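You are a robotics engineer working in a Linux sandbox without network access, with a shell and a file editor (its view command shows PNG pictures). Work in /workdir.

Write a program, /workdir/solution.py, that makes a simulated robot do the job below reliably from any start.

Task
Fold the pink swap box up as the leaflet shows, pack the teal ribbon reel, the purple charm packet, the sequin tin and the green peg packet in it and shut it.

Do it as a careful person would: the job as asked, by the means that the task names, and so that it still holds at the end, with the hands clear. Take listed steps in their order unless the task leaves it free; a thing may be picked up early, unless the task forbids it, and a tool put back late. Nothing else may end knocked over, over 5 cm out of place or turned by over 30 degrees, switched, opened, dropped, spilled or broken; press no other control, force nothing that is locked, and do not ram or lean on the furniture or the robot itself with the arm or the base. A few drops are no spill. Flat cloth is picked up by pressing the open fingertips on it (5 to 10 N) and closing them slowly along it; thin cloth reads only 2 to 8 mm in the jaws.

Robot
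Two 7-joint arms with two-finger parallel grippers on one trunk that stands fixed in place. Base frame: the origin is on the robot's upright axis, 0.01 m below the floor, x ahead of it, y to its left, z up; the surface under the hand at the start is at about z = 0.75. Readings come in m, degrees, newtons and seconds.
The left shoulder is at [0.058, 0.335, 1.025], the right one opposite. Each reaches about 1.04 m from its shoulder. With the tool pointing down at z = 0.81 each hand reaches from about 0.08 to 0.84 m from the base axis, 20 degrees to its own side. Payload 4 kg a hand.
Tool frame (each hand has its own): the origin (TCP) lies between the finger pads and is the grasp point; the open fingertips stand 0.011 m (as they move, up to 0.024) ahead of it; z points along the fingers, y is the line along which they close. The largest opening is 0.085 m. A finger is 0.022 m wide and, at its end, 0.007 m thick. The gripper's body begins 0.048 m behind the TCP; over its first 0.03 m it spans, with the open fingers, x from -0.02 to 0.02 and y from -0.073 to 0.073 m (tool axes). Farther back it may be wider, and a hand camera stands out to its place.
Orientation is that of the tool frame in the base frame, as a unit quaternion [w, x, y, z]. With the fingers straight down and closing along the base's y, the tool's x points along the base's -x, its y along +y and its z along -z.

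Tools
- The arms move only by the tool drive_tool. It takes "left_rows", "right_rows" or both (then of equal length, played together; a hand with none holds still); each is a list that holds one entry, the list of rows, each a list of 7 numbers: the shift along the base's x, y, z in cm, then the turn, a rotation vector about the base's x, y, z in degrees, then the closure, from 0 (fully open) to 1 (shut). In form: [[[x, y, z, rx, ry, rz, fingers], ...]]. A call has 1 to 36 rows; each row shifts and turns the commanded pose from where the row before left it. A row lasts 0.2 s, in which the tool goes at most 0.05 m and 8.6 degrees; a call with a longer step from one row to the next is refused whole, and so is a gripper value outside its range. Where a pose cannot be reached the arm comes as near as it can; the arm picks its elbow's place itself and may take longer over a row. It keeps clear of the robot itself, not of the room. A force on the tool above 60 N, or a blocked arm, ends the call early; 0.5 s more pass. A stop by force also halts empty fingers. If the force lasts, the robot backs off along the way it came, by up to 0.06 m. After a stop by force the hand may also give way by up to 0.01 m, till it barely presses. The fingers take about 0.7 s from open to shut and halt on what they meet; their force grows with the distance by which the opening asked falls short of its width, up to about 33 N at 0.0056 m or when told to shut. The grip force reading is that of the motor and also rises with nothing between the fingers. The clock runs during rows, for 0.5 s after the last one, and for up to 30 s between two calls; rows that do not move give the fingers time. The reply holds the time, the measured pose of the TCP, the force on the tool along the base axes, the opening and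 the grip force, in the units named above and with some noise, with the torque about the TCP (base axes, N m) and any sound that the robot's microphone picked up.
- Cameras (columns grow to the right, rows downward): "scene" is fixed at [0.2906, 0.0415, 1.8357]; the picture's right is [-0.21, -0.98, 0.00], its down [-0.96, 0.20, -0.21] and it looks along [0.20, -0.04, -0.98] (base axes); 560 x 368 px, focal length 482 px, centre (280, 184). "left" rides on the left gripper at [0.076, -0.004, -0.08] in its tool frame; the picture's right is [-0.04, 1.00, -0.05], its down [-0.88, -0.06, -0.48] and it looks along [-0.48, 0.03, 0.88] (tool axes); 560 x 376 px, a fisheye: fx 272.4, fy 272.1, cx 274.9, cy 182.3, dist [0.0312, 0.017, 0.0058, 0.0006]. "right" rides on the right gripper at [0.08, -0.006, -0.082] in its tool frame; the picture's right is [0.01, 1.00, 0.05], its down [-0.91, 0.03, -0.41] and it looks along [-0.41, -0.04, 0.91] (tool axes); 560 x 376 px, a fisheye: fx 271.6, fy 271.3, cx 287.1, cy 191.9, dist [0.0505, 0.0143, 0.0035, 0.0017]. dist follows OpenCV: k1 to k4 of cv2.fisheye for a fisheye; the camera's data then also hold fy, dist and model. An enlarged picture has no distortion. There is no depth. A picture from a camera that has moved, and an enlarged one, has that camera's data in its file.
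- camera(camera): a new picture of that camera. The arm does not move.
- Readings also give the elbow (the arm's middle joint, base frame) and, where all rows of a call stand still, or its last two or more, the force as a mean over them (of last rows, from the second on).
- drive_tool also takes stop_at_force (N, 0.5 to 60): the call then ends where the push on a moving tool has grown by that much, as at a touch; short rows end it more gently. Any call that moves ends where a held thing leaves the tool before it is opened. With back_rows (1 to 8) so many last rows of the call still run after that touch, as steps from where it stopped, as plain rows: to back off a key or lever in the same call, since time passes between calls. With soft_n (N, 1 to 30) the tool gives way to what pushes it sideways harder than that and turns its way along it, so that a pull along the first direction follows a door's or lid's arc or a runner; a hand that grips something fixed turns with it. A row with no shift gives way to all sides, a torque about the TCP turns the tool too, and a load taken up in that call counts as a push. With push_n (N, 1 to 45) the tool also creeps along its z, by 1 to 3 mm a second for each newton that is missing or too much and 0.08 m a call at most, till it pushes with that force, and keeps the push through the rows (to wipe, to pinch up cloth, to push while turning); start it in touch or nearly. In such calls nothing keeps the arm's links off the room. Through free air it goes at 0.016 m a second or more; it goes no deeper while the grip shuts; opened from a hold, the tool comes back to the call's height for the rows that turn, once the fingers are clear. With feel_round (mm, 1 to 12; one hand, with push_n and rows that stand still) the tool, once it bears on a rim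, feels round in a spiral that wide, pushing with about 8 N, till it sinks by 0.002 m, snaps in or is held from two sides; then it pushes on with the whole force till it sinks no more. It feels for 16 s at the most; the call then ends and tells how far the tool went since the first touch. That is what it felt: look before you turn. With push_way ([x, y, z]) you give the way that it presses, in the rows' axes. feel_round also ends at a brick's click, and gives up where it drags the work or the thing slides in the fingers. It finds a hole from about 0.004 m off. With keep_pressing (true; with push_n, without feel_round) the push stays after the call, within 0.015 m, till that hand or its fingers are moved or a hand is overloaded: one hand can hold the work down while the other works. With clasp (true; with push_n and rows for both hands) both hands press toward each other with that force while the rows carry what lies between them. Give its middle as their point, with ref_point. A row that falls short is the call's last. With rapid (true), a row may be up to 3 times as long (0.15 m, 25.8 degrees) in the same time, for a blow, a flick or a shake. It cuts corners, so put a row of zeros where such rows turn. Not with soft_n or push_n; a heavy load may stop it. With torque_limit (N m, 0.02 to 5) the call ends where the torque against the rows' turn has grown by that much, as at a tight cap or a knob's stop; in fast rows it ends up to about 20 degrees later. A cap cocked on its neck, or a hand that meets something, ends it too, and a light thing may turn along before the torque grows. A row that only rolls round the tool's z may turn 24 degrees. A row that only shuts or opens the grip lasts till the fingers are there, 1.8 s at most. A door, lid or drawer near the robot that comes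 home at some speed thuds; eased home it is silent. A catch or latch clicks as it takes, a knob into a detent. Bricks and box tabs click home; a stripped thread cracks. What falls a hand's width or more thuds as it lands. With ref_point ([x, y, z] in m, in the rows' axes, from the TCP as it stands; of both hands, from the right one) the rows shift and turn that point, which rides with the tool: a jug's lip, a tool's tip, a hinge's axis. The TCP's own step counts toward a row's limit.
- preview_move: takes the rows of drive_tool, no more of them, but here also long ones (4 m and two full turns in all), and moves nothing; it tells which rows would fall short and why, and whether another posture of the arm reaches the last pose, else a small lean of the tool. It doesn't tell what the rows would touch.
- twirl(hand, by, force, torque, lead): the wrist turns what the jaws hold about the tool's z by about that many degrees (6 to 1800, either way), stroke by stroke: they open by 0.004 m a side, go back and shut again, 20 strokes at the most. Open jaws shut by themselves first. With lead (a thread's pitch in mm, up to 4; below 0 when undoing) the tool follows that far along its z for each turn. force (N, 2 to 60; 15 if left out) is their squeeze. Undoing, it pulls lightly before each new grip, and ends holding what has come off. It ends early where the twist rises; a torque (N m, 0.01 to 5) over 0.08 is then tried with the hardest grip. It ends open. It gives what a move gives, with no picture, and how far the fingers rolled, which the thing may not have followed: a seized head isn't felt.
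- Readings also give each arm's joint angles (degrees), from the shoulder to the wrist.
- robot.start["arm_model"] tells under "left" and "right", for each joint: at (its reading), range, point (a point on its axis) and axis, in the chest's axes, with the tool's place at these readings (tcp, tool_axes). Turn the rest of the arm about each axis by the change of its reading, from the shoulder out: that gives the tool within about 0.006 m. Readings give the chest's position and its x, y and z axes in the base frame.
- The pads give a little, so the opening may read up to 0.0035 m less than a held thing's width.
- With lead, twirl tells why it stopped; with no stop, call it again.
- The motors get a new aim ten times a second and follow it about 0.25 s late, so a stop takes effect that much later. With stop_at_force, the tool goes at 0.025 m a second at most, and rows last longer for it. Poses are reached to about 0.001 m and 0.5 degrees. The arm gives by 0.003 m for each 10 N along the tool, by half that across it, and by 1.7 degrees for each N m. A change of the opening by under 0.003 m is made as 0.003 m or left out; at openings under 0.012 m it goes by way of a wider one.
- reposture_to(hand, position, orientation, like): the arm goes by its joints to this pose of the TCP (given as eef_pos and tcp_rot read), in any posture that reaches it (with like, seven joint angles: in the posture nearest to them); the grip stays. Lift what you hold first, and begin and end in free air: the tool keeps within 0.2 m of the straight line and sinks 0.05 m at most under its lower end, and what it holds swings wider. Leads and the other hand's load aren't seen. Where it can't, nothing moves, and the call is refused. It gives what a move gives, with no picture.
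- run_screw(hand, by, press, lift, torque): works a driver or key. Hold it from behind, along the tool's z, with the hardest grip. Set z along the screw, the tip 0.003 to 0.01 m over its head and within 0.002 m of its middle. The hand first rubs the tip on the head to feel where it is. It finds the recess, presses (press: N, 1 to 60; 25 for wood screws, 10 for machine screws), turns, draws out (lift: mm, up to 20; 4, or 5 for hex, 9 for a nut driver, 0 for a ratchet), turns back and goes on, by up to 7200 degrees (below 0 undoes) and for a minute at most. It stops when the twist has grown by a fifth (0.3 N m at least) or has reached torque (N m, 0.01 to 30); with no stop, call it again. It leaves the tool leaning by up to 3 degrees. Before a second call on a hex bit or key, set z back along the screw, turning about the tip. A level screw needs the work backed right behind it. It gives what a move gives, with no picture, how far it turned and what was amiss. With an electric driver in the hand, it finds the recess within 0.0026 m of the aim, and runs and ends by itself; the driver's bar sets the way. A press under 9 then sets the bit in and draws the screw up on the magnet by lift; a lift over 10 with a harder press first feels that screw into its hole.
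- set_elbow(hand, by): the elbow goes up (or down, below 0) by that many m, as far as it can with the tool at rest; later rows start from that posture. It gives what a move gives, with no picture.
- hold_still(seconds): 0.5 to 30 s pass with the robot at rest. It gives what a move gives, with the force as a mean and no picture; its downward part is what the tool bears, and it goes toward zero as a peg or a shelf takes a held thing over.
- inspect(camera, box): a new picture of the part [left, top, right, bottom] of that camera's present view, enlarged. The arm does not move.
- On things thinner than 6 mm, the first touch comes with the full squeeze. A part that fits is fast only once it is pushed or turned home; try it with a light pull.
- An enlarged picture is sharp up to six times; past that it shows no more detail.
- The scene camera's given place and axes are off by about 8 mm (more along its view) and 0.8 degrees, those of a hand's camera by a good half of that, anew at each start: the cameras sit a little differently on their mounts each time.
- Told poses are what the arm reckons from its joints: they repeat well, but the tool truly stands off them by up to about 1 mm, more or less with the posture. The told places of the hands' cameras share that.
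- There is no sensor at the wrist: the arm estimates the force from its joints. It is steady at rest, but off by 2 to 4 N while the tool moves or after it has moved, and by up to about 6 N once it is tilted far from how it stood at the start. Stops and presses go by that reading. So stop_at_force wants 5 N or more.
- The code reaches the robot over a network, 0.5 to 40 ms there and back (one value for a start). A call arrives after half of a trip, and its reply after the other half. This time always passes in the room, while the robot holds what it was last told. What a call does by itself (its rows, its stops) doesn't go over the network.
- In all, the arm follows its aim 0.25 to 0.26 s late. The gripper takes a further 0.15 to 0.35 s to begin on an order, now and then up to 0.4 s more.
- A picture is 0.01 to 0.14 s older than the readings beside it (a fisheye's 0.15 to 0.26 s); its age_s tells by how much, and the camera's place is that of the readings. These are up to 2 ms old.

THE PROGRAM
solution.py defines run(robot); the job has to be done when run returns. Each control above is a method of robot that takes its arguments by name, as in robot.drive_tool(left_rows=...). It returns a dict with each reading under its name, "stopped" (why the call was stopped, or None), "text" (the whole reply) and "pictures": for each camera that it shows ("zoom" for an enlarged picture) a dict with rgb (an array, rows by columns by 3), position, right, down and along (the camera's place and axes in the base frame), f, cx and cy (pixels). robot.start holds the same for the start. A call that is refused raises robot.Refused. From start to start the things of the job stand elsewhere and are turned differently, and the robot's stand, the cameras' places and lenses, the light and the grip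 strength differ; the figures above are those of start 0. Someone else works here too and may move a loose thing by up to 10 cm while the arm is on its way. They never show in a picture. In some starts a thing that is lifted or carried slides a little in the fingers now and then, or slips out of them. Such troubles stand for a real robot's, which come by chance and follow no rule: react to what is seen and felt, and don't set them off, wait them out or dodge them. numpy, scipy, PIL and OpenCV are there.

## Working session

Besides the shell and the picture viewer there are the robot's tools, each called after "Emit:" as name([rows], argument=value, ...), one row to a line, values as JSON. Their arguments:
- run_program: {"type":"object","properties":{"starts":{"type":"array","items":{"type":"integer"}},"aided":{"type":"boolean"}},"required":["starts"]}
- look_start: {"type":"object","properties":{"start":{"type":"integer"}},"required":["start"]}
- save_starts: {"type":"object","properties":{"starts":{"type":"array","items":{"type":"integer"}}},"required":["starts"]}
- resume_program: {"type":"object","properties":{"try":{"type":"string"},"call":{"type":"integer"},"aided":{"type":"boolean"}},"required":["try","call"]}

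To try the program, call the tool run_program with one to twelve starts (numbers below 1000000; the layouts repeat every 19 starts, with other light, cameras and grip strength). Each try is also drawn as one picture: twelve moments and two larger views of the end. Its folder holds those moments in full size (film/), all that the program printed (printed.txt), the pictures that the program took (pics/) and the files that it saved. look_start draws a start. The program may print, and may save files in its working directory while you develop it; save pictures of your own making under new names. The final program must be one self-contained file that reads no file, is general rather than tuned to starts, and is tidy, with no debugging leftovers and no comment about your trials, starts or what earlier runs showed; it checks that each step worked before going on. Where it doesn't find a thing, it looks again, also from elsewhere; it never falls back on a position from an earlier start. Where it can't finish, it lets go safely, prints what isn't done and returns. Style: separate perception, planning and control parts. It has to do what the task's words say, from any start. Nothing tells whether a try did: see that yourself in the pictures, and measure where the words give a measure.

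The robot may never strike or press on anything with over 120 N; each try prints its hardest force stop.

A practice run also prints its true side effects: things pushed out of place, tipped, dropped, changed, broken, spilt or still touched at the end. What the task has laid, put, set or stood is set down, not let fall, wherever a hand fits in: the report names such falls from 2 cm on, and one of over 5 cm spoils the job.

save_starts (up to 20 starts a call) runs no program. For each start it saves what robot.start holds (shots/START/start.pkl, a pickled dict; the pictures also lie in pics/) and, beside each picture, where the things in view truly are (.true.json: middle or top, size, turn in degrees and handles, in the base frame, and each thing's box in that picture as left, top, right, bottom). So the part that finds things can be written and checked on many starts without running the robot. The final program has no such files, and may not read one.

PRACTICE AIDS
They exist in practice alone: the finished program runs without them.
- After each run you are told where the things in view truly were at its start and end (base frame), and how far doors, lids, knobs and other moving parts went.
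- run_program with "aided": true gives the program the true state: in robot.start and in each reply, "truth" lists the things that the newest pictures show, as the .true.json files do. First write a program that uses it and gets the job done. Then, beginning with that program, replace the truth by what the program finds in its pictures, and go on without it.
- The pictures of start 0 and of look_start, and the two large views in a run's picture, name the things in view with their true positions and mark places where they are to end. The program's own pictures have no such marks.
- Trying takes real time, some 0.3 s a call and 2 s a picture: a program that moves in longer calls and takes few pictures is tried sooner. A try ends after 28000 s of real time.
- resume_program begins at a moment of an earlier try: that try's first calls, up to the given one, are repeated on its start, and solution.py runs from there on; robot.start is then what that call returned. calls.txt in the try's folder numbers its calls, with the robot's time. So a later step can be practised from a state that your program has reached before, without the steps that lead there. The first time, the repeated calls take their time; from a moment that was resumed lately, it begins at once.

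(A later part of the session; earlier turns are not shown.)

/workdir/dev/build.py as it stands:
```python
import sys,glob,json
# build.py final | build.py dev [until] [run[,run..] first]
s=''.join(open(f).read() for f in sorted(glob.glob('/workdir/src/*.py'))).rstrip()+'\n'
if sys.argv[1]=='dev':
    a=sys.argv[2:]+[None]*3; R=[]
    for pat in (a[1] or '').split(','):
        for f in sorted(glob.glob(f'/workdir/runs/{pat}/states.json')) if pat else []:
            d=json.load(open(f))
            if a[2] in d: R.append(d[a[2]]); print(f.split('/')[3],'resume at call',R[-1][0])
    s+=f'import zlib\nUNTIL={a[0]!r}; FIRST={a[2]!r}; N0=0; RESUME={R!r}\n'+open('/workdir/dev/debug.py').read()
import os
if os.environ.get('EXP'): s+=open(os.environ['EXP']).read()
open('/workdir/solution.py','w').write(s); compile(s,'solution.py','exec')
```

Emit:
run_program(starts=[99,105,116,119,120,123,125,127,128,129], aided=true)

```text
start 99: the program ran to its end; ended at 1010 s after 472 calls; force stops 1, the hardest at 60 N; side effects: none; picture: runs/075_start99/film.png
truly, at the start (base frame, m): pink swap box middle [0.403, 0.144, 0.74], turned 176.0 degrees; teal ribbon reel middle [0.498, -0.17, 0.748], turned 130.0 degrees; pink swap box inside top [0.403, 0.143, 0.742], turned 176.0 degrees; purple charm packet middle [0.349, 0.444, 0.748], turned -146.0 degrees; sequin tin middle [0.609, 0.437, 0.749], turned -64.0 degrees; green peg packet middle [0.589, -0.348, 0.748], turned 144.0 degrees; pink swap box inner wall middle [0.416, 0.309, 0.74], turned to 0.0 degrees (shut 90.0, open 0.0); pink swap box wall top middle [0.414, 0.282, 0.74], turned to -0.0 degrees (shut 90.0, open 0.0); pink swap box front wall middle [0.412, 0.255, 0.74], turned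 to -0.0 degrees (shut 90.0, open 0.0); pink swap box left front ear middle [0.517, 0.249, 0.74], turned to -0.0 degrees (shut 90.0, open 0.0); pink swap box left lid wing middle [0.482, -0.082, 0.74], turned to 0.0 degrees (shut 90.0, open 0.0); pink swap box lid middle [0.387, -0.071, 0.74], turned to 0.0 degrees (shut 90.0, open 0.0); pink swap box right front ear middle [0.307, 0.264, 0.74], turned to -0.0 degrees (shut 90.0, open 0.0); pink swap box left back ear middle [0.5, 0.027, 0.74], turned to 0.0 degrees (shut 90.0, open 0.0); pink swap box lid flap middle [0.38, -0.172, 0.74], turned to 0.0 degrees (shut 90.0, open 0.0); pink swap box back wall middle [0.395, 0.034, 0.74], turned to -0.0 degrees (shut 90.0, open 0.0)
truly, at the end (base frame, m): pink swap box middle [0.43, 0.042, 0.74], turned 180.0 degrees; pink swap box wall top middle [0.431, 0.126, 0.788], turned to 93.8 degrees (shut 90.0, open 0.0); pink swap box front wall middle [0.431, 0.129, 0.764], turned to 89.5 degrees (shut 90.0, open 0.0); pink swap box inner wall middle [0.431, 0.122, 0.764], turned to 86.7 degrees (shut 90.0, open 0.0); pink swap box lid flap middle [0.431, 0.118, 0.769], turned to 85.6 degrees (shut 90.0, open 0.0); pink swap box left front ear middle [0.483, 0.126, 0.764], turned to 89.6 degrees (shut 90.0, open 0.0); pink swap box lid middle [0.43, 0.035, 0.788], turned to 92.6 degrees (shut 90.0, open 0.0); pink swap box back wall middle [0.43, -0.045, 0.764], turned to 87.4 degrees (shut 90.0, open 0.0); pink swap box left lid wing middle [0.507, 0.038, 0.77], turned to 92.7 degrees (shut 90.0, open 0.0); pink swap box left side middle [0.512, 0.042, 0.764], turned to 90.4 degrees (shut 90.0, open 0.0); pink swap box right lid wing middle [0.354, 0.038, 0.77], turned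 to 92.8 degrees (shut 90.0, open 0.0); pink swap box right side middle [0.349, 0.042, 0.764], turned to 90.0 degrees (shut 90.0, open 0.0)
truly, parts that move: pink swap box inner wall turns from 90 (shut) to 0 (open) degrees: 0 at the start, 0 to 108.4 on the way, 86.7 at the end; pink swap box wall top turns from 90 (shut) to 0 (open) degrees: -0 at the start, -0 to 97.2 on the way, 93.8 at the end; pink swap box front wall turns from 90 (shut) to 0 (open) degrees: -0 at the start, -0 to 90.8 on the way, 89.5 at the end; pink swap box left front ear turns from 90 (shut) to 0 (open) degrees: -0 at the start, -68.8 to 163.3 on the way, 89.6 at the end; pink swap box left lid wing turns from 90 (shut) to 0 (open) degrees: 0 at the start, 0 to 156.1 on the way, 92.7 at the end; pink swap box lid turns from 90 (shut) to 0 (open) degrees: 0 at the start, -2.2 to 92.7 on the way, 92.6 at the end; pink swap box right front ear turns from 90 (shut) to 0 (open) degrees: -0 at the start, -57.2 to 160.3 on the way, 89.6 at the end; pink swap box left back ear turns from 90 (shut) to 0 (open) degrees: 0 at the start, -68.8 to 159.7 on the way, 89.4 at the end

start 105: the program ran to its end; ended at 1006 s after 474 calls; force stops 1, the hardest at 60 N; side effects: none; picture: runs/075_start105/film.png
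truly, at the start (base frame, m): pink swap box middle [0.484, -0.096, 0.744], turned -20.0 degrees; teal ribbon reel middle [0.745, -0.366, 0.752], turned 37.0 degrees; pink swap box inside top [0.484, -0.094, 0.746], turned -20.0 degrees; purple charm packet middle [0.494, 0.484, 0.752], turned 62.0 degrees; sequin tin middle [0.48, 0.365, 0.753], turned -105.0 degrees; green peg packet middle [0.454, -0.385, 0.752], turned -6.0 degrees; pink swap box right front ear middle [0.544, -0.237, 0.744], turned to -0.0 degrees (shut 90.0, open 0.0); pink swap box front wall middle [0.446, -0.2, 0.744], turned to -0.0 degrees (shut 90.0, open 0.0); pink swap box wall top middle [0.436, -0.225, 0.744], turned to -0.0 degrees (shut 90.0, open 0.0); pink swap box inner wall middle [0.427, -0.251, 0.744], turned to 0.0 degrees (shut 90.0, open 0.0); pink swap box right side middle [0.583, -0.132, 0.744], turned to 0.0 degrees (shut 90.0, open 0.0); pink swap box left front ear middle [0.346, -0.165, 0.744], turned to -0.0 degrees (shut 90.0, open 0.0); pink swap box left side middle [0.385, -0.059, 0.744], turned to 0.0 degrees (shut 90.0, open 0.0); pink swap box right back ear middle [0.621, -0.028, 0.744], turned to 0.0 degrees (shut 90.0, open 0.0); pink swap box back wall middle [0.522, 0.008, 0.744], turned to -0.0 degrees (shut 90.0, open 0.0); pink swap box left lid wing middle [0.469, 0.143, 0.744], turned to 0.0 degrees (shut 90.0, open 0.0)
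truly, at the end (base frame, m): pink swap box middle [0.433, -0.044, 0.744], turned 0.0 degrees; teal ribbon reel middle [0.472, -0.01, 0.755], turned 40.0 degrees; pink swap box inside top [0.433, -0.042, 0.746], turned 0.0 degrees; purple charm packet middle [0.467, -0.076, 0.755], turned 0.0 degrees; sequin tin middle [0.393, -0.008, 0.756], turned -128.0 degrees; green peg packet middle [0.4, -0.075, 0.755], turned -1.0 degrees; pink swap box wall top middle [0.432, -0.127, 0.792], turned to 93.6 degrees (shut 90.0, open 0.0); pink swap box front wall middle [0.432, -0.13, 0.768], turned to 89.5 degrees (shut 90.0, open 0.0); pink swap box right front ear middle [0.484, -0.127, 0.768], turned to 89.6 degrees (shut 90.0, open 0.0); pink swap box inner wall middle [0.432, -0.124, 0.768], turned to 87.0 degrees (shut 90.0, open 0.0); pink swap box lid flap middle [0.432, -0.119, 0.773], turned to 85.6 degrees (shut 90.0, open 0.0); pink swap box left front ear middle [0.38, -0.127, 0.768], turned to 89.6 degrees (shut 90.0, open 0.0); pink swap box lid middle [0.433, -0.036, 0.792], turned to 92.6 degrees (shut 90.0, open 0.0); pink swap box back wall middle [0.433, 0.044, 0.768], turned to 87.3 degrees (shut 90.0, open 0.0); pink swap box right back ear middle [0.488, 0.039, 0.768], turned to 89.4 degrees (shut 90.0, open 0.0); pink swap box right lid wing middle [0.509, -0.04, 0.774], turned to 92.8 degrees (shut 90.0, open 0.0)
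truly, parts that move: pink swap box right front ear turns from 90 (shut) to 0 (open) degrees: -0 at the start, -68.7 to 160.4 on the way, 89.6 at the end; pink swap box front wall turns from 90 (shut) to 0 (open) degrees: -0 at the start, -0 to 90.8 on the way, 89.5 at the end; pink swap box wall top turns from 90 (shut) to 0 (open) degrees: -0 at the start, -0 to 96.7 on the way, 93.6 at the end; pink swap box inner wall turns from 90 (shut) to 0 (open) degrees: 0 at the start, 0 to 108.8 on the way, 87 at the end; pink swap box right side turns from 90 (shut) to 0 (open) degrees: 0 at the start, 0 to 157.7 on the way, 89.8 at the end; pink swap box left front ear turns from 90 (shut) to 0 (open) degrees: -0 at the start, -49.3 to 161 on the way, 89.6 at the end; pink swap box left side turns from 90 (shut) to 0 (open) degrees: 0 at the start, 0 to 151.9 on the way, 89.7 at the end; pink swap box right back ear turns from 90 (shut) to 0 (open) degrees: 0 at the start, -68.6 to 159.2 on the way, 89.4 at the end

start 116: the program ran to its end; ended at 972 s after 469 calls; force stops 0; side effects: none; picture: runs/075_start116/film.png
truly, at the start (base frame, m): pink swap box middle [0.49, 0.123, 0.738], turned 155.0 degrees; teal ribbon reel middle [0.768, 0.26, 0.746], turned 122.0 degrees; pink swap box inside top [0.489, 0.121, 0.739], turned 155.0 degrees; purple charm packet middle [0.536, -0.256, 0.745], turned 35.0 degrees; sequin tin middle [0.697, -0.413, 0.746], turned 55.0 degrees; green peg packet middle [0.374, 0.346, 0.745], turned 167.0 degrees; pink swap box front wall middle [0.537, 0.223, 0.738], turned to -0.0 degrees (shut 90.0, open 0.0); pink swap box wall top middle [0.549, 0.247, 0.738], turned to -0.0 degrees (shut 90.0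, open 0.0); pink swap box right front ear middle [0.442, 0.269, 0.738], turned to -0.0 degrees (shut 90.0, open 0.0); pink swap box inner wall middle [0.56, 0.272, 0.738], turned to 0.0 degrees (shut 90.0, open 0.0); pink swap box right side middle [0.394, 0.168, 0.738], turned to 0.0 degrees (shut 90.0, open 0.0); pink swap box left front ear middle [0.633, 0.179, 0.738], turned to -0.0 degrees (shut 90.0, open 0.0); pink swap box left lid wing middle [0.482, -0.117, 0.738], turned to 0.0 degrees (shut 90.0, open 0.0); pink swap box left side middle [0.585, 0.077, 0.738], turned to 0.0 degrees (shut 90.0, open 0.0); pink swap box back wall middle [0.442, 0.022, 0.738], turned to -0.0 degrees (shut 90.0, open 0.0); pink swap box lid middle [0.397, -0.073, 0.738], turned to 0.0 degrees (shut 90.0, open 0.0)
truly, at the end (base frame, m): pink swap box middle [0.446, 0.052, 0.738], turned -179.0 degrees; pink swap box inside top [0.446, 0.05, 0.739], turned -179.0 degrees; pink swap box wall top middle [0.445, 0.136, 0.786], turned to 90.4 degrees (shut 90.0, open 0.0); pink swap box front wall middle [0.445, 0.139, 0.762], turned to 89.5 degrees (shut 90.0, open 0.0); pink swap box inner wall middle [0.445, 0.132, 0.762], turned to 90.2 degrees (shut 90.0, open 0.0); pink swap box left front ear middle [0.497, 0.136, 0.762], turned to 89.6 degrees (shut 90.0, open 0.0); pink swap box lid flap middle [0.445, 0.128, 0.762], turned to 84.4 degrees (shut 90.0, open 0.0); pink swap box lid middle [0.446, 0.045, 0.784], turned to 93.8 degrees (shut 90.0, open 0.0); pink swap box right side middle [0.364, 0.051, 0.762], turned to 89.9 degrees (shut 90.0, open 0.0); pink swap box left side middle [0.527, 0.053, 0.762], turned to 90.0 degrees (shut 90.0, open 0.0); pink swap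 box left lid wing middle [0.522, 0.049, 0.765], turned to 93.7 degrees (shut 90.0, open 0.0); pink swap box back wall middle [0.447, -0.036, 0.762], turned to 87.5 degrees (shut 90.0, open 0.0)
truly, parts that move: pink swap box front wall turns from 90 (shut) to 0 (open) degrees: -0 at the start, -0.1 to 90.7 on the way, 89.5 at the end; pink swap box wall top turns from 90 (shut) to 0 (open) degrees: -0 at the start, -0.1 to 96.9 on the way, 90.4 at the end; pink swap box right front ear turns from 90 (shut) to 0 (open) degrees: -0 at the start, -38.7 to 160.7 on the way, 89.6 at the end; pink swap box inner wall turns from 90 (shut) to 0 (open) degrees: 0 at the start, 0 to 108.3 on the way, 90.2 at the end; pink swap box right side turns from 90 (shut) to 0 (open) degrees: 0 at the start, 0 to 149.2 on the way, 89.9 at the end; pink swap box left front ear turns from 90 (shut) to 0 (open) degrees: -0 at the start, -68.4 to 159.5 on the way, 89.6 at the end; pink swap box left lid wing turns from 90 (shut) to 0 (open) degrees: 0 at the start, 0 to 157.6 on the way, 93.7 at the end; pink swap box left side turns from 90 (shut) to 0 (open) degrees: 0 at the start, 0 to 157.6 on the way, 90 at the end

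start 119: the program ran to its end; ended at 999 s after 475 calls; force stops 0; side effects: none; picture: runs/075_start119/film.png
truly, at the start (base frame, m): pink swap box middle [0.493, 0.102, 0.733], turned -159.0 degrees; teal ribbon reel middle [0.634, 0.286, 0.741], turned 174.0 degrees; pink swap box inside top [0.494, 0.1, 0.734], turned -159.0 degrees; purple charm packet middle [0.834, 0.324, 0.74], turned -97.0 degrees; sequin tin middle [0.363, -0.269, 0.741], turned 164.0 degrees; green peg packet middle [0.373, -0.128, 0.74], turned 5.0 degrees; pink swap box wall top middle [0.444, 0.231, 0.733], turned to -0.0 degrees (shut 90.0, open 0.0); pink swap box front wall middle [0.453, 0.205, 0.733], turned to -0.0 degrees (shut 90.0, open 0.0); pink swap box inner wall middle [0.434, 0.256, 0.733], turned to 0.0 degrees (shut 90.0, open 0.0); pink swap box left front ear middle [0.551, 0.244, 0.733], turned to -0.0 degrees (shut 90.0, open 0.0); pink swap box right lid wing middle [0.482, -0.137, 0.733], turned to 0.0 degrees (shut 90.0, open 0.0); pink swap box lid middle [0.57, -0.1, 0.733], turned to 0.0 degrees (shut 90.0, open 0.0); pink swap box lid flap middle [0.606, -0.195, 0.733], turned to 0.0 degrees (shut 90.0, open 0.0); pink swap box left side middle [0.592, 0.139, 0.733], turned to 0.0 degrees (shut 90.0, open 0.0); pink swap box right front ear middle [0.354, 0.169, 0.733], turned to -0.0 degrees (shut 90.0, open 0.0); pink swap box right back ear middle [0.434, -0.039, 0.733], turned to 0.0 degrees (shut 90.0, open 0.0)
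truly, at the end (base frame, m): pink swap box inside top [0.437, 0.048, 0.734], turned -175.0 degrees; pink swap box wall top middle [0.43, 0.133, 0.781], turned to 88.9 degrees (shut 90.0, open 0.0); pink swap box front wall middle [0.43, 0.136, 0.757], turned to 89.4 degrees (shut 90.0, open 0.0); pink swap box inner wall middle [0.43, 0.129, 0.757], turned to 90.3 degrees (shut 90.0, open 0.0); pink swap box lid flap middle [0.431, 0.124, 0.758], turned to 85.8 degrees (shut 90.0, open 0.0); pink swap box lid middle [0.438, 0.042, 0.779], turned to 93.8 degrees (shut 90.0, open 0.0); pink swap box left side middle [0.518, 0.057, 0.757], turned to 90.0 degrees (shut 90.0, open 0.0); pink swap box left lid wing middle [0.513, 0.052, 0.76], turned to 94.2 degrees (shut 90.0, open 0.0); pink swap box back wall middle [0.445, -0.038, 0.757], turned to 87.5 degrees (shut 90.0, open 0.0); pink swap box right side middle [0.356, 0.042, 0.757], turned to 91.0 degrees (shut 90.0, open 0.0)
truly, parts that move: pink swap box wall top turns from 90 (shut) to 0 (open) degrees: -0 at the start, -0 to 97.4 on the way, 88.9 at the end; pink swap box front wall turns from 90 (shut) to 0 (open) degrees: -0 at the start, -0.1 to 90.7 on the way, 89.4 at the end; pink swap box inner wall turns from 90 (shut) to 0 (open) degrees: 0 at the start, 0 to 108 on the way, 90.3 at the end; pink swap box left front ear turns from 90 (shut) to 0 (open) degrees: -0 at the start, -70.3 to 159.3 on the way, 89.6 at the end; pink swap box right lid wing turns from 90 (shut) to 0 (open) degrees: 0 at the start, 0 to 156.8 on the way, 93.3 at the end; pink swap box lid turns from 90 (shut) to 0 (open) degrees: 0 at the start, -2.3 to 93.8 on the way, 93.8 at the end; pink swap box lid flap turns from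 90 (shut) to 0 (open) degrees: 0 at the start, 0 to 111.6 on the way, 85.8 at the end; pink swap box left side turns from 90 (shut) to 0 (open) degrees: 0 at the start, 0 to 158.2 on the way, 90 at the end

start 120: the program ran to its end; ended at 991 s after 480 calls; force stops 0; side effects: none; picture: runs/075_start120/film.png
truly, at the start (base frame, m): pink swap box middle [0.4, 0.136, 0.746], turned 170.0 degrees; teal ribbon reel middle [0.402, 0.498, 0.755], turned 150.0 degrees; pink swap box inside top [0.4, 0.134, 0.748], turned 170.0 degrees; purple charm packet middle [0.577, -0.122, 0.754], turned -158.0 degrees; sequin tin middle [0.455, -0.303, 0.754], turned -136.0 degrees; green peg packet middle [0.4, 0.375, 0.753], turned -105.0 degrees; pink swap box left lid wing middle [0.455, -0.097, 0.746], turned to 0.0 degrees (shut 90.0, open 0.0); pink swap box left back ear middle [0.484, 0.009, 0.746], turned to 0.0 degrees (shut 90.0, open 0.0); pink swap box lid middle [0.361, -0.077, 0.746], turned to -0.0 degrees (shut 90.0, open 0.0); pink swap box back wall middle [0.38, 0.027, 0.746], turned to -0.0 degrees (shut 90.0, open 0.0); pink swap box lid flap middle [0.343, -0.176, 0.746], turned to 0.0 degrees (shut 90.0, open 0.0); pink swap box right lid wing middle [0.267, -0.063, 0.746], turned to 0.0 degrees (shut 90.0, open 0.0); pink swap box left side middle [0.504, 0.117, 0.746], turned to -0.0 degrees (shut 90.0, open 0.0); pink swap box inner wall middle [0.429, 0.299, 0.746], turned to 0.0 degrees (shut 90.0, open 0.0); pink swap box right back ear middle [0.277, 0.046, 0.746], turned to 0.0 degrees (shut 90.0, open 0.0); pink swap box wall top middle [0.425, 0.272, 0.746], turned to -0.0 degrees (shut 90.0, open 0.0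)
truly, at the end (base frame, m): pink swap box middle [0.418, 0.037, 0.746], turned -176.0 degrees; pink swap box inside top [0.418, 0.036, 0.748], turned -176.0 degrees; pink swap box wall top middle [0.412, 0.121, 0.794], turned to 91.9 degrees (shut 90.0, open 0.0); pink swap box left front ear middle [0.464, 0.124, 0.77], turned to 89.6 degrees (shut 90.0, open 0.0); pink swap box front wall middle [0.411, 0.124, 0.77], turned to 89.5 degrees (shut 90.0, open 0.0); pink swap box inner wall middle [0.412, 0.117, 0.77], turned to 88.7 degrees (shut 90.0, open 0.0); pink swap box lid flap middle [0.412, 0.113, 0.775], turned to 85.7 degrees (shut 90.0, open 0.0); pink swap box back wall middle [0.425, -0.05, 0.77], turned to 87.3 degrees (shut 90.0, open 0.0); pink swap box lid middle [0.419, 0.03, 0.794], turned to 92.5 degrees (shut 90.0, open 0.0); pink swap box left lid wing middle [0.494, 0.039, 0.776], turned to 93.5 degrees (shut 90.0, open 0.0); pink swap box left side middle [0.499, 0.044, 0.77], turned to 90.0 degrees (shut 90.0, open 0.0); pink swap box right lid wing middle [0.343, 0.028, 0.776], turned to 93.7 degrees (shut 90.0, open 0.0); pink swap box right side middle [0.337, 0.031, 0.77], turned to 90.8 degrees (shut 90.0, open 0.0); leaflet middle [0.734, 0.093, 0.877], turned -85.0 degrees
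truly, parts that move: pink swap box left lid wing turns from 90 (shut) to 0 (open) degrees: 0 at the start, 0 to 157.8 on the way, 93.5 at the end; pink swap box left back ear turns from 90 (shut) to 0 (open) degrees: 0 at the start, -66.9 to 159.4 on the way, 89.4 at the end; pink swap box lid turns from 90 (shut) to 0 (open) degrees: -0 at the start, -1.4 to 92.5 on the way, 92.5 at the end; pink swap box back wall turns from 90 (shut) to 0 (open) degrees: -0 at the start, -0 to 90.5 on the way, 87.3 at the end; pink swap box lid flap turns from 90 (shut) to 0 (open) degrees: 0 at the start, 0 to 114 on the way, 85.7 at the end; pink swap box right lid wing turns from 90 (shut) to 0 (open) degrees: 0 at the start, 0 to 158 on the way, 93.7 at the end; pink swap box left side turns from 90 (shut) to 0 (open) degrees: -0 at the start, -0 to 157.2 on the way, 90 at the end; pink swap box inner wall turns from 90 (shut) to 0 (open) degrees: 0 at the start, 0 to 109 on the way, 88.7 at the end

start 123: the program ran to its end; ended at 1032 s after 489 calls; force stops 0; side effects: none; picture: runs/075_start123/film.png
truly, at the start (base frame, m): pink swap box middle [0.544, 0.028, 0.739], turned 174.0 degrees; teal ribbon reel middle [0.51, 0.476, 0.747], turned -5.0 degrees; pink swap box inside top [0.543, 0.026, 0.741], turned 174.0 degrees; purple charm packet middle [0.651, -0.362, 0.747], turned -75.0 degrees; sequin tin middle [0.438, 0.31, 0.747], turned 5.0 degrees; green peg packet middle [0.754, -0.32, 0.746], turned -76.0 degrees; pink swap box lid middle [0.52, -0.187, 0.739], turned to 0.0 degrees (shut 90.0, open 0.0); pink swap box right lid wing middle [0.424, -0.18, 0.739], turned to 0.0 degrees (shut 90.0, open 0.0); pink swap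 box lid flap middle [0.508, -0.288, 0.739], turned to 0.0 degrees (shut 90.0, open 0.0); pink swap box left lid wing middle [0.614, -0.201, 0.739], turned to 0.0 degrees (shut 90.0, open 0.0); pink swap box back wall middle [0.531, -0.082, 0.739], turned to -0.0 degrees (shut 90.0, open 0.0); pink swap box right back ear middle [0.427, -0.07, 0.739], turned to 0.0 degrees (shut 90.0, open 0.0); pink swap box inner wall middle [0.562, 0.192, 0.739], turned to 0.0 degrees (shut 90.0, open 0.0); pink swap box right front ear middle [0.451, 0.151, 0.739], turned to -0.0 degrees (shut 90.0, open 0.0); pink swap box wall top middle [0.559, 0.165, 0.739], turned to -0.0 degrees (shut 90.0, open 0.0); pink swap box left back ear middle [0.636, -0.094, 0.739], turned to 0.0 degrees (shut 90.0, open 0.0)
truly, at the end (base frame, m): pink swap box middle [0.473, 0.054, 0.739], turned -175.0 degrees; pink swap box inside top [0.473, 0.052, 0.741], turned -175.0 degrees; pink swap box wall top middle [0.465, 0.137, 0.787], turned to 89.9 degrees (shut 90.0, open 0.0); pink swap box front wall middle [0.465, 0.14, 0.763], turned to 89.5 degrees (shut 90.0, open 0.0); pink swap box inner wall middle [0.466, 0.134, 0.764], turned to 90.7 degrees (shut 90.0, open 0.0); pink swap box lid flap middle [0.466, 0.129, 0.766], turned to 84.9 degrees (shut 90.0, open 0.0); pink swap box lid middle [0.473, 0.047, 0.786], turned to 93.3 degrees (shut 90.0, open 0.0); pink swap box right lid wing middle [0.398, 0.043, 0.768], turned to 94.1 degrees (shut 90.0, open 0.0); pink swap box right side middle [0.392, 0.046, 0.763], turned to 90.0 degrees (shut 90.0, open 0.0); pink swap box left lid wing middle [0.549, 0.056, 0.768], turned to 92.6 degrees (shut 90.0, open 0.0); pink swap box left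 side middle [0.554, 0.061, 0.763], turned to 90.0 degrees (shut 90.0, open 0.0); pink swap box back wall middle [0.481, -0.034, 0.763], turned to 87.4 degrees (shut 90.0, open 0.0)
truly, parts that move: pink swap box lid turns from 90 (shut) to 0 (open) degrees: 0 at the start, -2.3 to 93.3 on the way, 93.3 at the end; pink swap box right lid wing turns from 90 (shut) to 0 (open) degrees: 0 at the start, 0 to 158.1 on the way, 94.1 at the end; pink swap box lid flap turns from 90 (shut) to 0 (open) degrees: 0 at the start, 0 to 114 on the way, 84.9 at the end; pink swap box left lid wing turns from 90 (shut) to 0 (open) degrees: 0 at the start, 0 to 155.6 on the way, 92.6 at the end; pink swap box back wall turns from 90 (shut) to 0 (open) degrees: -0 at the start, -0 to 90.5 on the way, 87.4 at the end; pink swap box right back ear turns from 90 (shut) to 0 (open) degrees: 0 at the start, -60.1 to 159.3 on the way, 89.4 at the end; pink swap box inner wall turns from 90 (shut) to 0 (open) degrees: 0 at the start, 0 to 108.9 on the way, 90.7 at the end; pink swap box right front ear turns from 90 (shut) to 0 (open) degrees: -0 at the start, -60.1 to 168.4 on the way, 89.6 at the end

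start 125: the program ran to its end; ended at 921 s after 435 calls; force stops 0; side effects: none; picture: runs/075_start125/film.png
truly, at the start (base frame, m): pink swap box middle [0.55, 0.12, 0.748], turned -145.0 degrees; teal ribbon reel middle [0.622, -0.252, 0.756], turned 84.0 degrees; pink swap box inside top [0.551, 0.119, 0.749], turned -145.0 degrees; purple charm packet middle [0.514, 0.512, 0.756], turned -59.0 degrees; sequin tin middle [0.473, -0.148, 0.757], turned 66.0 degrees; green peg packet middle [0.616, 0.403, 0.755], turned -43.0 degrees; pink swap box inner wall middle [0.456, 0.256, 0.748], turned to 0.0 degrees (shut 90.0, open 0.0); pink swap box wall top middle [0.471, 0.234, 0.748], turned to -0.0 degrees (shut 90.0, open 0.0); pink swap box front wall middle [0.487, 0.211, 0.748], turned to -0.0 degrees (shut 90.0, open 0.0); pink swap box left front ear middle [0.573, 0.273, 0.748], turned to -0.0 degrees (shut 90.0, open 0.0); pink swap box right front ear middle [0.399, 0.153, 0.748], turned to -0.0 degrees (shut 90.0, open 0.0); pink swap box left side middle [0.637, 0.18, 0.748], turned to 0.0 degrees (shut 90.0, open 0.0); pink swap box right back ear middle [0.525, -0.031, 0.748], turned to 0.0 degrees (shut 90.0, open 0.0); pink swap box right side middle [0.463, 0.06, 0.748], turned to 0.0 degrees (shut 90.0, open 0.0); pink swap box right lid wing middle [0.595, -0.115, 0.748], turned to 0.0 degrees (shut 90.0, open 0.0); pink swap box back wall middle [0.613, 0.029, 0.748], turned to -0.0 degrees (shut 90.0, open 0.0)
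truly, at the end (base frame, m): pink swap box inside top [0.502, 0.046, 0.749], turned -176.0 degrees; pink swap box wall top middle [0.496, 0.131, 0.796], turned to 91.2 degrees (shut 90.0, open 0.0); pink swap box front wall middle [0.496, 0.134, 0.772], turned to 89.5 degrees (shut 90.0, open 0.0); pink swap box inner wall middle [0.496, 0.128, 0.772], turned to 89.3 degrees (shut 90.0, open 0.0); pink swap box lid flap middle [0.497, 0.123, 0.776], turned to 85.6 degrees (shut 90.0, open 0.0); pink swap box lid middle [0.502, 0.04, 0.796], turned to 92.6 degrees (shut 90.0, open 0.0); pink swap box right lid wing middle [0.426, 0.038, 0.777], turned to 93.3 degrees (shut 90.0, open 0.0); pink swap box right side middle [0.421, 0.042, 0.772], turned to 89.9 degrees (shut 90.0, open 0.0); pink swap box back wall middle [0.508, -0.04, 0.772], turned to 87.4 degrees (shut 90.0, open 0.0); pink swap box left lid wing middle [0.578, 0.049, 0.777], turned to 94.2 degrees (shut 90.0, open 0.0); pink swap box left side middle [0.583, 0.053, 0.772], turned to 89.9 degrees (shut 90.0, open 0.0)
truly, parts that move: pink swap box inner wall turns from 90 (shut) to 0 (open) degrees: 0 at the start, 0 to 107.5 on the way, 89.3 at the end; pink swap box wall top turns from 90 (shut) to 0 (open) degrees: -0 at the start, -0.1 to 97.2 on the way, 91.2 at the end; pink swap box front wall turns from 90 (shut) to 0 (open) degrees: -0 at the start, -0.1 to 90.7 on the way, 89.5 at the end; pink swap box left front ear turns from 90 (shut) to 0 (open) degrees: -0 at the start, -52.1 to 157.6 on the way, 89.6 at the end; pink swap box right front ear turns from 90 (shut) to 0 (open) degrees: -0 at the start, -62.4 to 161 on the way, 89.6 at the end; pink swap box left side turns from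 90 (shut) to 0 (open) degrees: 0 at the start, 0 to 152.9 on the way, 89.9 at the end; pink swap box right back ear turns from 90 (shut) to 0 (open) degrees: 0 at the start, -62.4 to 161.1 on the way, 89.4 at the end; pink swap box right side turns from 90 (shut) to 0 (open) degrees: 0 at the start, 0 to 155.8 on the way, 89.9 at the end

start 127: the program ran to its end; ended at 927 s after 437 calls; force stops 0; side effects: none; picture: runs/075_start127/film.png
truly, at the start (base frame, m): pink swap box middle [0.562, 0.046, 0.747], turned 16.0 degrees; teal ribbon reel middle [0.639, -0.229, 0.754], turned -65.0 degrees; pink swap box inside top [0.562, 0.047, 0.748], turned 16.0 degrees; purple charm packet middle [0.715, -0.443, 0.755], turned -29.0 degrees; sequin tin middle [0.695, 0.368, 0.755], turned -113.0 degrees; green peg packet middle [0.488, 0.444, 0.754], turned 50.0 degrees; pink swap box lid middle [0.504, 0.254, 0.747], turned to 0.0 degrees (shut 90.0, open 0.0); pink swap box back wall middle [0.532, 0.153, 0.747], turned to -0.0 degrees (shut 90.0, open 0.0); pink swap box left lid wing middle [0.411, 0.231, 0.747], turned to 0.0 degrees (shut 90.0, open 0.0); pink swap box left back ear middle [0.431, 0.124, 0.747], turned to 0.0 degrees (shut 90.0, open 0.0); pink swap box right lid wing middle [0.595, 0.283, 0.747], turned to 0.0 degrees (shut 90.0, open 0.0); pink swap box right back ear middle [0.634, 0.18, 0.747], turned to 0.0 degrees (shut 90.0, open 0.0); pink swap box lid flap middle [0.477, 0.351, 0.747], turned to 0.0 degrees (shut 90.0, open 0.0); pink swap box left front ear middle [0.491, -0.091, 0.747], turned to -0.0 degrees (shut 90.0, open 0.0); pink swap box left side middle [0.46, 0.017, 0.747], turned to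 0.0 degrees (shut 90.0, open 0.0); pink swap box right side middle [0.664, 0.074, 0.747], turned to 0.0 degrees (shut 90.0, open 0.0)
truly, at the end (base frame, m): pink swap box middle [0.479, -0.044, 0.747], turned 0.0 degrees; teal ribbon reel middle [0.521, -0.009, 0.757], turned -60.0 degrees; pink swap box inside top [0.479, -0.042, 0.748], turned 0.0 degrees; purple charm packet middle [0.514, -0.076, 0.758], turned -1.0 degrees; sequin tin middle [0.438, -0.01, 0.758], turned -122.0 degrees; green peg packet middle [0.445, -0.075, 0.757], turned 0.0 degrees; pink swap box wall top middle [0.479, -0.127, 0.795], turned to 90.2 degrees (shut 90.0, open 0.0); pink swap box front wall middle [0.479, -0.131, 0.771], turned to 89.5 degrees (shut 90.0, open 0.0); pink swap box left front ear middle [0.426, -0.127, 0.771], turned to 89.6 degrees (shut 90.0, open 0.0); pink swap box inner wall middle [0.479, -0.124, 0.771], turned to 90.4 degrees (shut 90.0, open 0.0); pink swap box lid flap middle [0.479, -0.119, 0.776], turned to 85.7 degrees (shut 90.0, open 0.0); pink swap box right front ear middle [0.531, -0.127, 0.771], turned to 89.6 degrees (shut 90.0, open 0.0); pink swap box lid middle [0.479, -0.037, 0.795], turned to 92.4 degrees (shut 90.0, open 0.0); pink swap box back wall middle [0.479, 0.044, 0.771], turned to 87.3 degrees (shut 90.0, open 0.0); pink swap box left lid wing middle [0.403, -0.039, 0.777], turned to 91.9 degrees (shut 90.0, open 0.0); pink swap box left side middle [0.398, -0.043, 0.771], turned to 90.0 degrees (shut 90.0, open 0.0)
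truly, parts that move: pink swap box lid turns from 90 (shut) to 0 (open) degrees: 0 at the start, -2.3 to 92.5 on the way, 92.4 at the end; pink swap box back wall turns from 90 (shut) to 0 (open) degrees: -0 at the start, -0.1 to 90.5 on the way, 87.3 at the end; pink swap box left lid wing turns from 90 (shut) to 0 (open) degrees: 0 at the start, 0 to 155.7 on the way, 91.9 at the end; pink swap box left back ear turns from 90 (shut) to 0 (open) degrees: 0 at the start, -55.1 to 159.7 on the way, 89.4 at the end; pink swap box right lid wing turns from 90 (shut) to 0 (open) degrees: 0 at the start, 0 to 154.1 on the way, 90.9 at the end; pink swap box right back ear turns from 90 (shut) to 0 (open) degrees: 0 at the start, -65.2 to 158.1 on the way, 89.4 at the end; pink swap box lid flap turns from 90 (shut) to 0 (open) degrees: 0 at the start, 0 to 106.4 on the way, 85.7 at the end; pink swap box left front ear turns from 90 (shut) to 0 (open) degrees: -0 at the start, -55.1 to 163 on the way, 89.6 at the end

start 128: the program ran to its end; ended at 1055 s after 501 calls; force stops 1, the hardest at 60 N; side effects: none; picture: runs/075_start128/film.png
truly, at the start (base frame, m): pink swap box middle [0.52, 0.113, 0.744], turned 162.0 degrees; teal ribbon reel middle [0.549, 0.36, 0.752], turned -75.0 degrees; pink swap box inside top [0.52, 0.112, 0.745], turned 162.0 degrees; purple charm packet middle [0.814, -0.235, 0.751], turned -134.0 degrees; sequin tin middle [0.636, 0.348, 0.752], turned 94.0 degrees; green peg packet middle [0.635, -0.285, 0.752], turned 116.0 degrees; pink swap box right front ear middle [0.455, 0.253, 0.744], turned to -0.0 degrees (shut 90.0, open 0.0); pink swap box wall top middle [0.563, 0.245, 0.744], turned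 to -0.0 degrees (shut 90.0, open 0.0); pink swap box front wall middle [0.555, 0.219, 0.744], turned to -0.0 degrees (shut 90.0, open 0.0); pink swap box inner wall middle [0.571, 0.27, 0.744], turned to 0.0 degrees (shut 90.0, open 0.0); pink swap box right side middle [0.42, 0.146, 0.744], turned to 0.0 degrees (shut 90.0, open 0.0); pink swap box lid flap middle [0.422, -0.188, 0.744], turned to 0.0 degrees (shut 90.0, open 0.0); pink swap box lid middle [0.453, -0.092, 0.744], turned to 0.0 degrees (shut 90.0, open 0.0); pink swap box right lid wing middle [0.362, -0.066, 0.744], turned to 0.0 degrees (shut 90.0, open 0.0); pink swap box left lid wing middle [0.543, -0.125, 0.744], turned to 0.0 degrees (shut 90.0, open 0.0); pink swap box left front ear middle [0.655, 0.188, 0.744], turned to -0.0 degrees (shut 90.0, open 0.0)
truly, at the end (base frame, m): pink swap box middle [0.449, 0.043, 0.744], turned 179.0 degrees; pink swap box inside top [0.449, 0.041, 0.745], turned 179.0 degrees; pink swap box wall top middle [0.45, 0.127, 0.792], turned to 90.1 degrees (shut 90.0, open 0.0); pink swap box front wall middle [0.45, 0.13, 0.768], turned to 89.5 degrees (shut 90.0, open 0.0); pink swap box inner wall middle [0.45, 0.123, 0.768], turned to 90.4 degrees (shut 90.0, open 0.0); pink swap box lid flap middle [0.45, 0.119, 0.773], turned to 85.6 degrees (shut 90.0, open 0.0); pink swap box left front ear middle [0.502, 0.126, 0.768], turned to 89.6 degrees (shut 90.0, open 0.0); pink swap box lid middle [0.449, 0.036, 0.792], turned to 92.6 degrees (shut 90.0, open 0.0); pink swap box back wall middle [0.448, -0.045, 0.768], turned to 87.3 degrees (shut 90.0, open 0.0); pink swap box right lid wing middle [0.372, 0.04, 0.773], turned to 92.2 degrees (shut 90.0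, open 0.0); pink swap box right side middle [0.367, 0.044, 0.768], turned to 90.4 degrees (shut 90.0, open 0.0); pink swap box left lid wing middle [0.525, 0.038, 0.773], turned to 93.3 degrees (shut 90.0, open 0.0); pink swap box left side middle [0.53, 0.042, 0.768], turned to 89.8 degrees (shut 90.0, open 0.0)
truly, parts that move: pink swap box right front ear turns from 90 (shut) to 0 (open) degrees: -0 at the start, -56.3 to 163.9 on the way, 89.6 at the end; pink swap box wall top turns from 90 (shut) to 0 (open) degrees: -0 at the start, -0.1 to 97.1 on the way, 90.1 at the end; pink swap box front wall turns from 90 (shut) to 0 (open) degrees: -0 at the start, -0.1 to 90.8 on the way, 89.5 at the end; pink swap box inner wall turns from 90 (shut) to 0 (open) degrees: 0 at the start, 0 to 109.1 on the way, 90.4 at the end; pink swap box right side turns from 90 (shut) to 0 (open) degrees: 0 at the start, 0 to 154 on the way, 90.4 at the end; pink swap box lid flap turns from 90 (shut) to 0 (open) degrees: 0 at the start, 0 to 110.9 on the way, 85.6 at the end; pink swap box lid turns from 90 (shut) to 0 (open) degrees: 0 at the start, -1.6 to 92.6 on the way, 92.6 at the end; pink swap box right lid wing turns from 90 (shut) to 0 (open) degrees: 0 at the start, 0 to 155.7 on the way, 92.2 at the end

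start 129: the program ran to its end; ended at 1006 s after 478 calls; force stops 0; side effects: none; picture: runs/075_start129/film.png
truly, at the start (base frame, m): pink swap box middle [0.579, 0.137, 0.733], turned -150.0 degrees; teal ribbon reel middle [0.511, 0.514, 0.741], turned -2.0 degrees; pink swap box inside top [0.58, 0.136, 0.735], turned -150.0 degrees; purple charm packet middle [0.384, 0.374, 0.741], turned 8.0 degrees; sequin tin middle [0.561, -0.271, 0.742], turned 42.0 degrees; green peg packet middle [0.725, -0.219, 0.741], turned -169.0 degrees; pink swap box right back ear middle [0.544, -0.011, 0.733], turned to 0.0 degrees (shut 90.0, open 0.0); pink swap box inner wall middle [0.496, 0.28, 0.733], turned to 0.0 degrees (shut 90.0, open 0.0); pink swap box wall top middle [0.51, 0.257, 0.733], turned to -0.0 degrees (shut 90.0, open 0.0); pink swap box right lid wing middle [0.607, -0.101, 0.733], turned to 0.0 degrees (shut 90.0, open 0.0); pink swap box front wall middle [0.524, 0.233, 0.733], turned to -0.0 degrees (shut 90.0, open 0.0); pink swap box right front ear middle [0.432, 0.181, 0.733], turned to -0.0 degrees (shut 90.0, open 0.0); pink swap box right side middle [0.488, 0.084, 0.733], turned to 0.0 degrees (shut 90.0, open 0.0); pink swap box left front ear middle [0.614, 0.287, 0.733], turned to -0.0 degrees (shut 90.0, open 0.0); pink swap box back wall middle [0.635, 0.041, 0.733], turned to -0.0 degrees (shut 90.0, open 0.0); pink swap box lid middle [0.688, -0.05, 0.733], turned to 0.0 degrees (shut 90.0, open 0.0)
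truly, at the end (base frame, m): pink swap box middle [0.534, 0.042, 0.733], turned -180.0 degrees; pink swap box inside top [0.534, 0.04, 0.735], turned -180.0 degrees; pink swap box wall top middle [0.533, 0.125, 0.781], turned to 90.1 degrees (shut 90.0, open 0.0); pink swap box front wall middle [0.533, 0.128, 0.758], turned to 89.5 degrees (shut 90.0, open 0.0); pink swap box inner wall middle [0.533, 0.122, 0.758], turned to 90.5 degrees (shut 90.0, open 0.0); pink swap box lid flap middle [0.534, 0.117, 0.759], turned to 84.8 degrees (shut 90.0, open 0.0); pink swap box right side middle [0.453, 0.041, 0.758], turned to 89.8 degrees (shut 90.0, open 0.0); pink swap box right lid wing middle [0.458, 0.037, 0.762], turned to 93.2 degrees (shut 90.0, open 0.0); pink swap box lid middle [0.534, 0.034, 0.78], turned to 93.4 degrees (shut 90.0, open 0.0); pink swap box back wall middle [0.535, -0.046, 0.758], turned to 87.4 degrees (shut 90.0, open 0.0); pink swap box left lid wing middle [0.61, 0.038, 0.762], turned to 92.5 degrees (shut 90.0, open 0.0); pink swap box left side middle [0.616, 0.042, 0.758], turned to 89.5 degrees (shut 90.0, open 0.0)
truly, parts that move: pink swap box right back ear turns from 90 (shut) to 0 (open) degrees: 0 at the start, -43.2 to 159.3 on the way, 89.4 at the end; pink swap box inner wall turns from 90 (shut) to 0 (open) degrees: 0 at the start, 0 to 109 on the way, 90.5 at the end; pink swap box wall top turns from 90 (shut) to 0 (open) degrees: -0 at the start, -0 to 96.6 on the way, 90.1 at the end; pink swap box right lid wing turns from 90 (shut) to 0 (open) degrees: 0 at the start, 0 to 156.5 on the way, 93.2 at the end; pink swap box front wall turns from 90 (shut) to 0 (open) degrees: -0 at the start, -0.1 to 90.9 on the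 way, 89.5 at the end; pink swap box right front ear turns from 90 (shut) to 0 (open) degrees: -0 at the start, -43.2 to 166.6 on the way, 89.6 at the end; pink swap box right side turns from 90 (shut) to 0 (open) degrees: 0 at the start, 0 to 150.3 on the way, 89.8 at the end; pink swap box left front ear turns from 90 (shut) to 0 (open) degrees: -0 at the start, -50.7 to 164.1 on the way, 89.6 at the end
```

```bash
cd /workdir && python3 dev/build.py final && cmp solution.py dev/solution_074.py; for s in 99 105 128; do echo "--- $s"; grep -n -E 'STOP|Stopped' runs/075_start$s/printed.txt | grep -v -E 'feel_surf|carry' | cut -c1-260; done; echo; grep -l -i 'left the\|slip' runs/075_*/printed.txt; grep -c Stopped runs/075_*/printed.txt | tr '\n' ' '
```

```text
--- 99
203:193 trace l 64,0,9 e -22,0,0 F -1,1,0 STOP [17 -2 1 y-1] inner=60 top=94
--- 105
187:177 trace r 69,1,11 e -17,1,2 F -3,1,1 STOP [17 -1 0 y1] front=89 top=91 inner=68
--- 128
189:179 trace l 69,2,4 e -17,2,-5 F -1,0,-1 STOP [18 -1 0 y0] top=76 inner=81

runs/075_start105/printed.txt
runs/075_start120/printed.txt
runs/075_start123/printed.txt
runs/075_start105/printed.txt:0 runs/075_start116/printed.txt:0 runs/075_start119/printed.txt:0 runs/075_start120/printed.txt:0 runs/075_start123/printed.txt:0 runs/075_start125/printed.txt:0 runs/075_start127/printed.txt:0 runs/075_start128/printed.txt:0 runs/075_start129/printed.txt:0 runs/075_start99/printed.txt:0 
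```

```bash
cd /workdir && for s in 99 105 128 125; do echo "--- $s"; awk '/^== lock_inner/{f=1} /^== raise_back/{f=0} f' runs/075_start$s/printed.txt | grep -v -E ' (rest|look|unpin) ' | cut -c1-170 | head -24; done;  grep -i 'left the\|slip' runs/075_*/printed.txt | cut -c1-200
```

```text
--- 99
== lock_inner_wall 187 t 419.1
188 lock_inne r -24,-1,4 e -2,-4,16 F -9,-1,33  [-1 -2 1 y-1] 
189 trace l 74,0,51 e 3,0,11 F 9,7,27  [-1 -2 1 y-1] front=91 FFE=93 NFE=92
190 stroke_in   [-1 -2 1 y-1] 
191 trace l 55,-1,34 e -2,-1,2 F -1,-1,4  [-1 -2 1 y-1] inner=45 top=95 front=88 FFE=90 NFE=90
192 trace l 46,0,12 e -2,0,0 F -2,0,3  [-1 -2 1 y-1] inner=53 top=97
   > stopped in row 17 (right hand): the force on the tool passed its limit at 60 N (the readings are from after the stop); the commanded pose is now the measured one
193 trace l 64,0,9 e -22,0,0 F -1,1,0 STOP [17 -2 1 y-1] inner=60 top=94
194 trace l 50,0,14 e 1,0,0 F 1,0,-1  [18 -2 1 y-1] inner=32 top=56 front=52 FFE=88 NFE=87
195 lock_inne l 50,-1,45 e 1,-1,1 F 0,0,0  [18 -2 1 y-1] 
199 LOOK fit 0.79 [0 1 1 y0] moved 18 NS 91/90 FS 91/91 front 53/52
200 pin r -26,1,68 e -1,1,-2 F -1,-2,2  [0 1 1 y0] 
201 pin r -24,-1,70 e 1,-1,0 F 0,-2,3  [0 1 1 y0] 
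202 pin r -24,-1,60 e 1,-1,0 F 0,-2,2  [0 1 1 y0] 
203 pin r -25,-1,14 e 0,-1,0 F -1,-1,2  [0 1 1 y0] 
204 pin r -24,-1,3 e 1,-1,15 F -8,3,33  [0 1 1 y0] 
205 ease_pin r -24,-1,4 e 5,-3,16 F 1,-1,31  [0 1 1 y0] 
207 LOOK fit 0.76 [0 0 1 y0] moved 1 
208 square_fr l 167,0,70 e 1,0,0 F 1,-1,2  [0 0 1 y0] 
209 square_fr l 167,0,20 e 1,0,0 F 3,0,1  [0 0 1 y0] 
210 trace l 100,0,45 e 1,0,0 F 4,0,0  [0 -1 1 y0] front=83 NFE=89
211 trace l 80,0,51 e -1,0,15 F 3,8,34  [-1 -1 1 y0] top=94 front=90 FFE=90
212 lock_inne r -24,-2,3 e 5,-3,17 F -1,-1,34  [-1 -1 1 y0] 
213 trace l 78,-1,51 e 7,-1,11 F 15,5,26  [-1 -1 1 y0] top=92 FFE=95 NFE=94
--- 105
== lock_inner_wall 171 t 390.6
172 lock_inne l -26,-3,3 e -2,-5,15 F -6,1,33  [-1 -2 0 y1] 
173 trace r 72,0,50 e 1,0,10 F 8,6,24  [-1 -2 0 y1] FFE=93 front=91 NFE=93
174 stroke_in   [-1 -2 0 y1] 
175 trace r 53,1,35 e -4,1,2 F -2,1,4  [-1 -2 0 y1] FFE=89 front=87 top=89 inner=47 NFE=89
176 trace r 45,0,13 e -3,0,1 F -2,2,3  [0 -2 0 y1] top=97 inner=52
   > stopped in row 17 (left hand): the force on the tool passed its limit at 60 N (the readings are from after the stop); the commanded pose is now the measured one
177 trace r 69,1,11 e -17,1,2 F -3,1,1 STOP [17 -1 0 y1] front=89 top=91 inner=68
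178 trace r 50,-1,16 e 1,-1,0 F 0,1,0  [20 -1 0 y1] FFE=87 front=52 top=56 inner=36 NFE=87
179 lock_inne r 49,-1,46 e 0,-1,0 F -1,2,-1  [20 -1 0 y1] 
183 LOOK fit 0.84 [-1 0 0 y0] moved 21 NS 90/90 FS 91/90 front 53/52
184 pin l -25,0,69 e 0,0,-1 F 1,0,1  [-1 0 0 y0] 
185 pin l -25,0,59 e 0,0,-1 F 0,0,2  [-1 0 0 y0] 
186 pin l -26,0,12 e -1,0,-2 F 0,1,2  [-1 0 0 y0] 
187 pin l -27,0,3 e -2,0,15 F -10,6,38  [-1 0 0 y0] 
188 ease_pin l -27,0,3 e 3,-4,15 F 1,2,34 g1.5/3  [-1 0 0 y0] 
190 LOOK fit 0.77 [-1 1 0 y0] moved 1 
191 square_fr r 166,0,69 e 1,0,-1 F -1,0,-1  [-1 1 0 y0] 
192 square_fr r 166,1,19 e 0,1,0 F 0,3,1  [-1 1 0 y0] 
193 trace r 99,0,45 e 1,0,0 F 1,-1,0  [-1 1 0 y0] FFE=89 front=81 NFE=89
194 trace r 79,-1,51 e -2,-1,15 F 0,6,33  [-1 0 0 y0] front=90 top=94
195 lock_inne l -28,0,3 e 3,-4,15 F 1,1,33 g1.5/4  [-1 0 0 y0] 
196 trace r 77,-1,51 e 6,-1,11 F 12,4,26  [-1 0 0 y0] FFE=94 top=92 NFE=94
197 stroke_in   [-1 0 0 y0] 
--- 128
== lock_inner_wall 173 t 393.3
174 lock_inne r -28,-3,3 e 0,-5,19 F -7,1,33  [-1 -2 0 y0] 
175 trace l 73,0,50 e 2,0,10 F 9,3,23  [-1 -2 0 y0] NFE=93 top=92 front=91 FFE=91
176 stroke_in   [-2 -3 0 y0] NS=90
177 trace l 54,0,34 e -3,0,2 F -1,0,6  [-2 -3 0 y0] NFE=90 top=96 front=88 inner=40
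178 trace l 45,0,13 e -3,0,1 F 0,1,2  [-2 -3 0 y0] inner=51
   > stopped in row 15 (right hand): the force on the tool passed its limit at 60 N (the readings are from after the stop); the commanded pose is now the measured one
179 trace l 69,2,4 e -17,2,-5 F -1,0,-1 STOP [18 -1 0 y0] top=76 inner=81
180 trace l 49,1,8 e 0,1,-1 F 1,1,0  [18 -1 0 y0] NFE=88 top=56 front=52 inner=49 FFE=87
181 lock_inne l 49,1,39 e 0,1,-1 F -1,2,-2  [18 -1 0 y0] 
185 LOOK fit 0.87 [1 -1 0 y0] moved 16 NS 89/90 FS 92/90 front 51/52
186 pin r -25,0,69 e 0,0,-1 F 0,1,-2  [1 -1 0 y0] 
187 pin r -25,1,59 e 0,1,-1 F 1,1,-1  [1 -1 0 y0] 
188 pin r -26,1,13 e -1,1,-1 F 0,1,-2  [1 -1 0 y0] 
189 pin r -26,-1,3 e -1,-1,15 F -6,6,30  [3 -2 0 y0] 
190 ease_pin r -26,-1,3 e 3,-4,15 F 0,1,28 g1.1/2  [3 -2 0 y0] 
192 LOOK fit 0.79 [1 0 0 y0] moved 2 
193 square_fr l 166,0,70 e 0,0,0 F 0,0,-1  [1 0 0 y0] 
194 square_fr l 166,0,19 e 0,0,0 F 0,0,-1  [1 0 0 y0] 
195 trace l 99,0,45 e 0,0,0 F 0,1,1  [1 0 0 y0] front=83 FFE=89
196 trace l 80,-1,50 e -2,-1,14 F 2,6,31  [1 0 0 y0] NFE=90 top=93 front=90
197 lock_inne r -28,0,3 e 3,-4,18 F -1,1,34 g1.5/1  [1 0 0 y0] 
198 trace l 79,-1,50 e 8,-1,10 F 17,4,24  [1 0 0 y0] NFE=93 FFE=92
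199 stroke_in   [0 0 0 y0] 
--- 125
== lock_inner_wall 184 t 411.3
185 lock_inne r -27,-2,3 e -1,-5,19 F -6,3,31  [-1 -2 0 y-1] 
186 trace l 74,0,50 e 3,0,10 F 10,3,20  [-1 -2 0 y-1] front=91 NFE=93
187 stroke_in   [-1 -2 0 y-1] 
188 trace l 53,1,35 e -4,1,2 F 0,1,5  [-1 -2 0 y-1] inner=39 top=97 front=89 NFE=90 FS=90
189 trace l 45,1,14 e -3,1,2 F -1,1,3  [0 -2 0 y-1] inner=51
190 trace l 79,3,7 e -7,3,-2 F -8,2,0  [11 0 0 y0] inner=108 top=73
   > heard: click, click
191 trace l 78,2,3 e -8,2,6 F -5,4,12  [11 0 0 y0] inner=99 top=81
192 trace l 91,1,61 e 0,1,-1 F 0,0,1  [10 0 0 y0] 
193 trace l 89,1,50 e -1,1,9 F 3,6,21  [10 0 0 y0] inner=90 top=89
194 lock_inne l 90,1,70 e 0,1,-1 F 0,0,0  [9 0 0 y0] 
198 LOOK fit 0.91 [-2 2 0 y0] moved 3 NS 91/90 FS 92/90 front 87/89
runs/075_start105/printed.txt:   > stopped in row 7 (left hand): the held thing left the tool; the commanded pose is now the measured one
runs/075_start120/printed.txt:   > stopped in row 9 (left hand): the held thing left the tool; the commanded pose is now the measured one
runs/075_start123/printed.txt:   > stopped in row 4 (left hand): the held thing left the tool; the commanded pose is now the measured one
```

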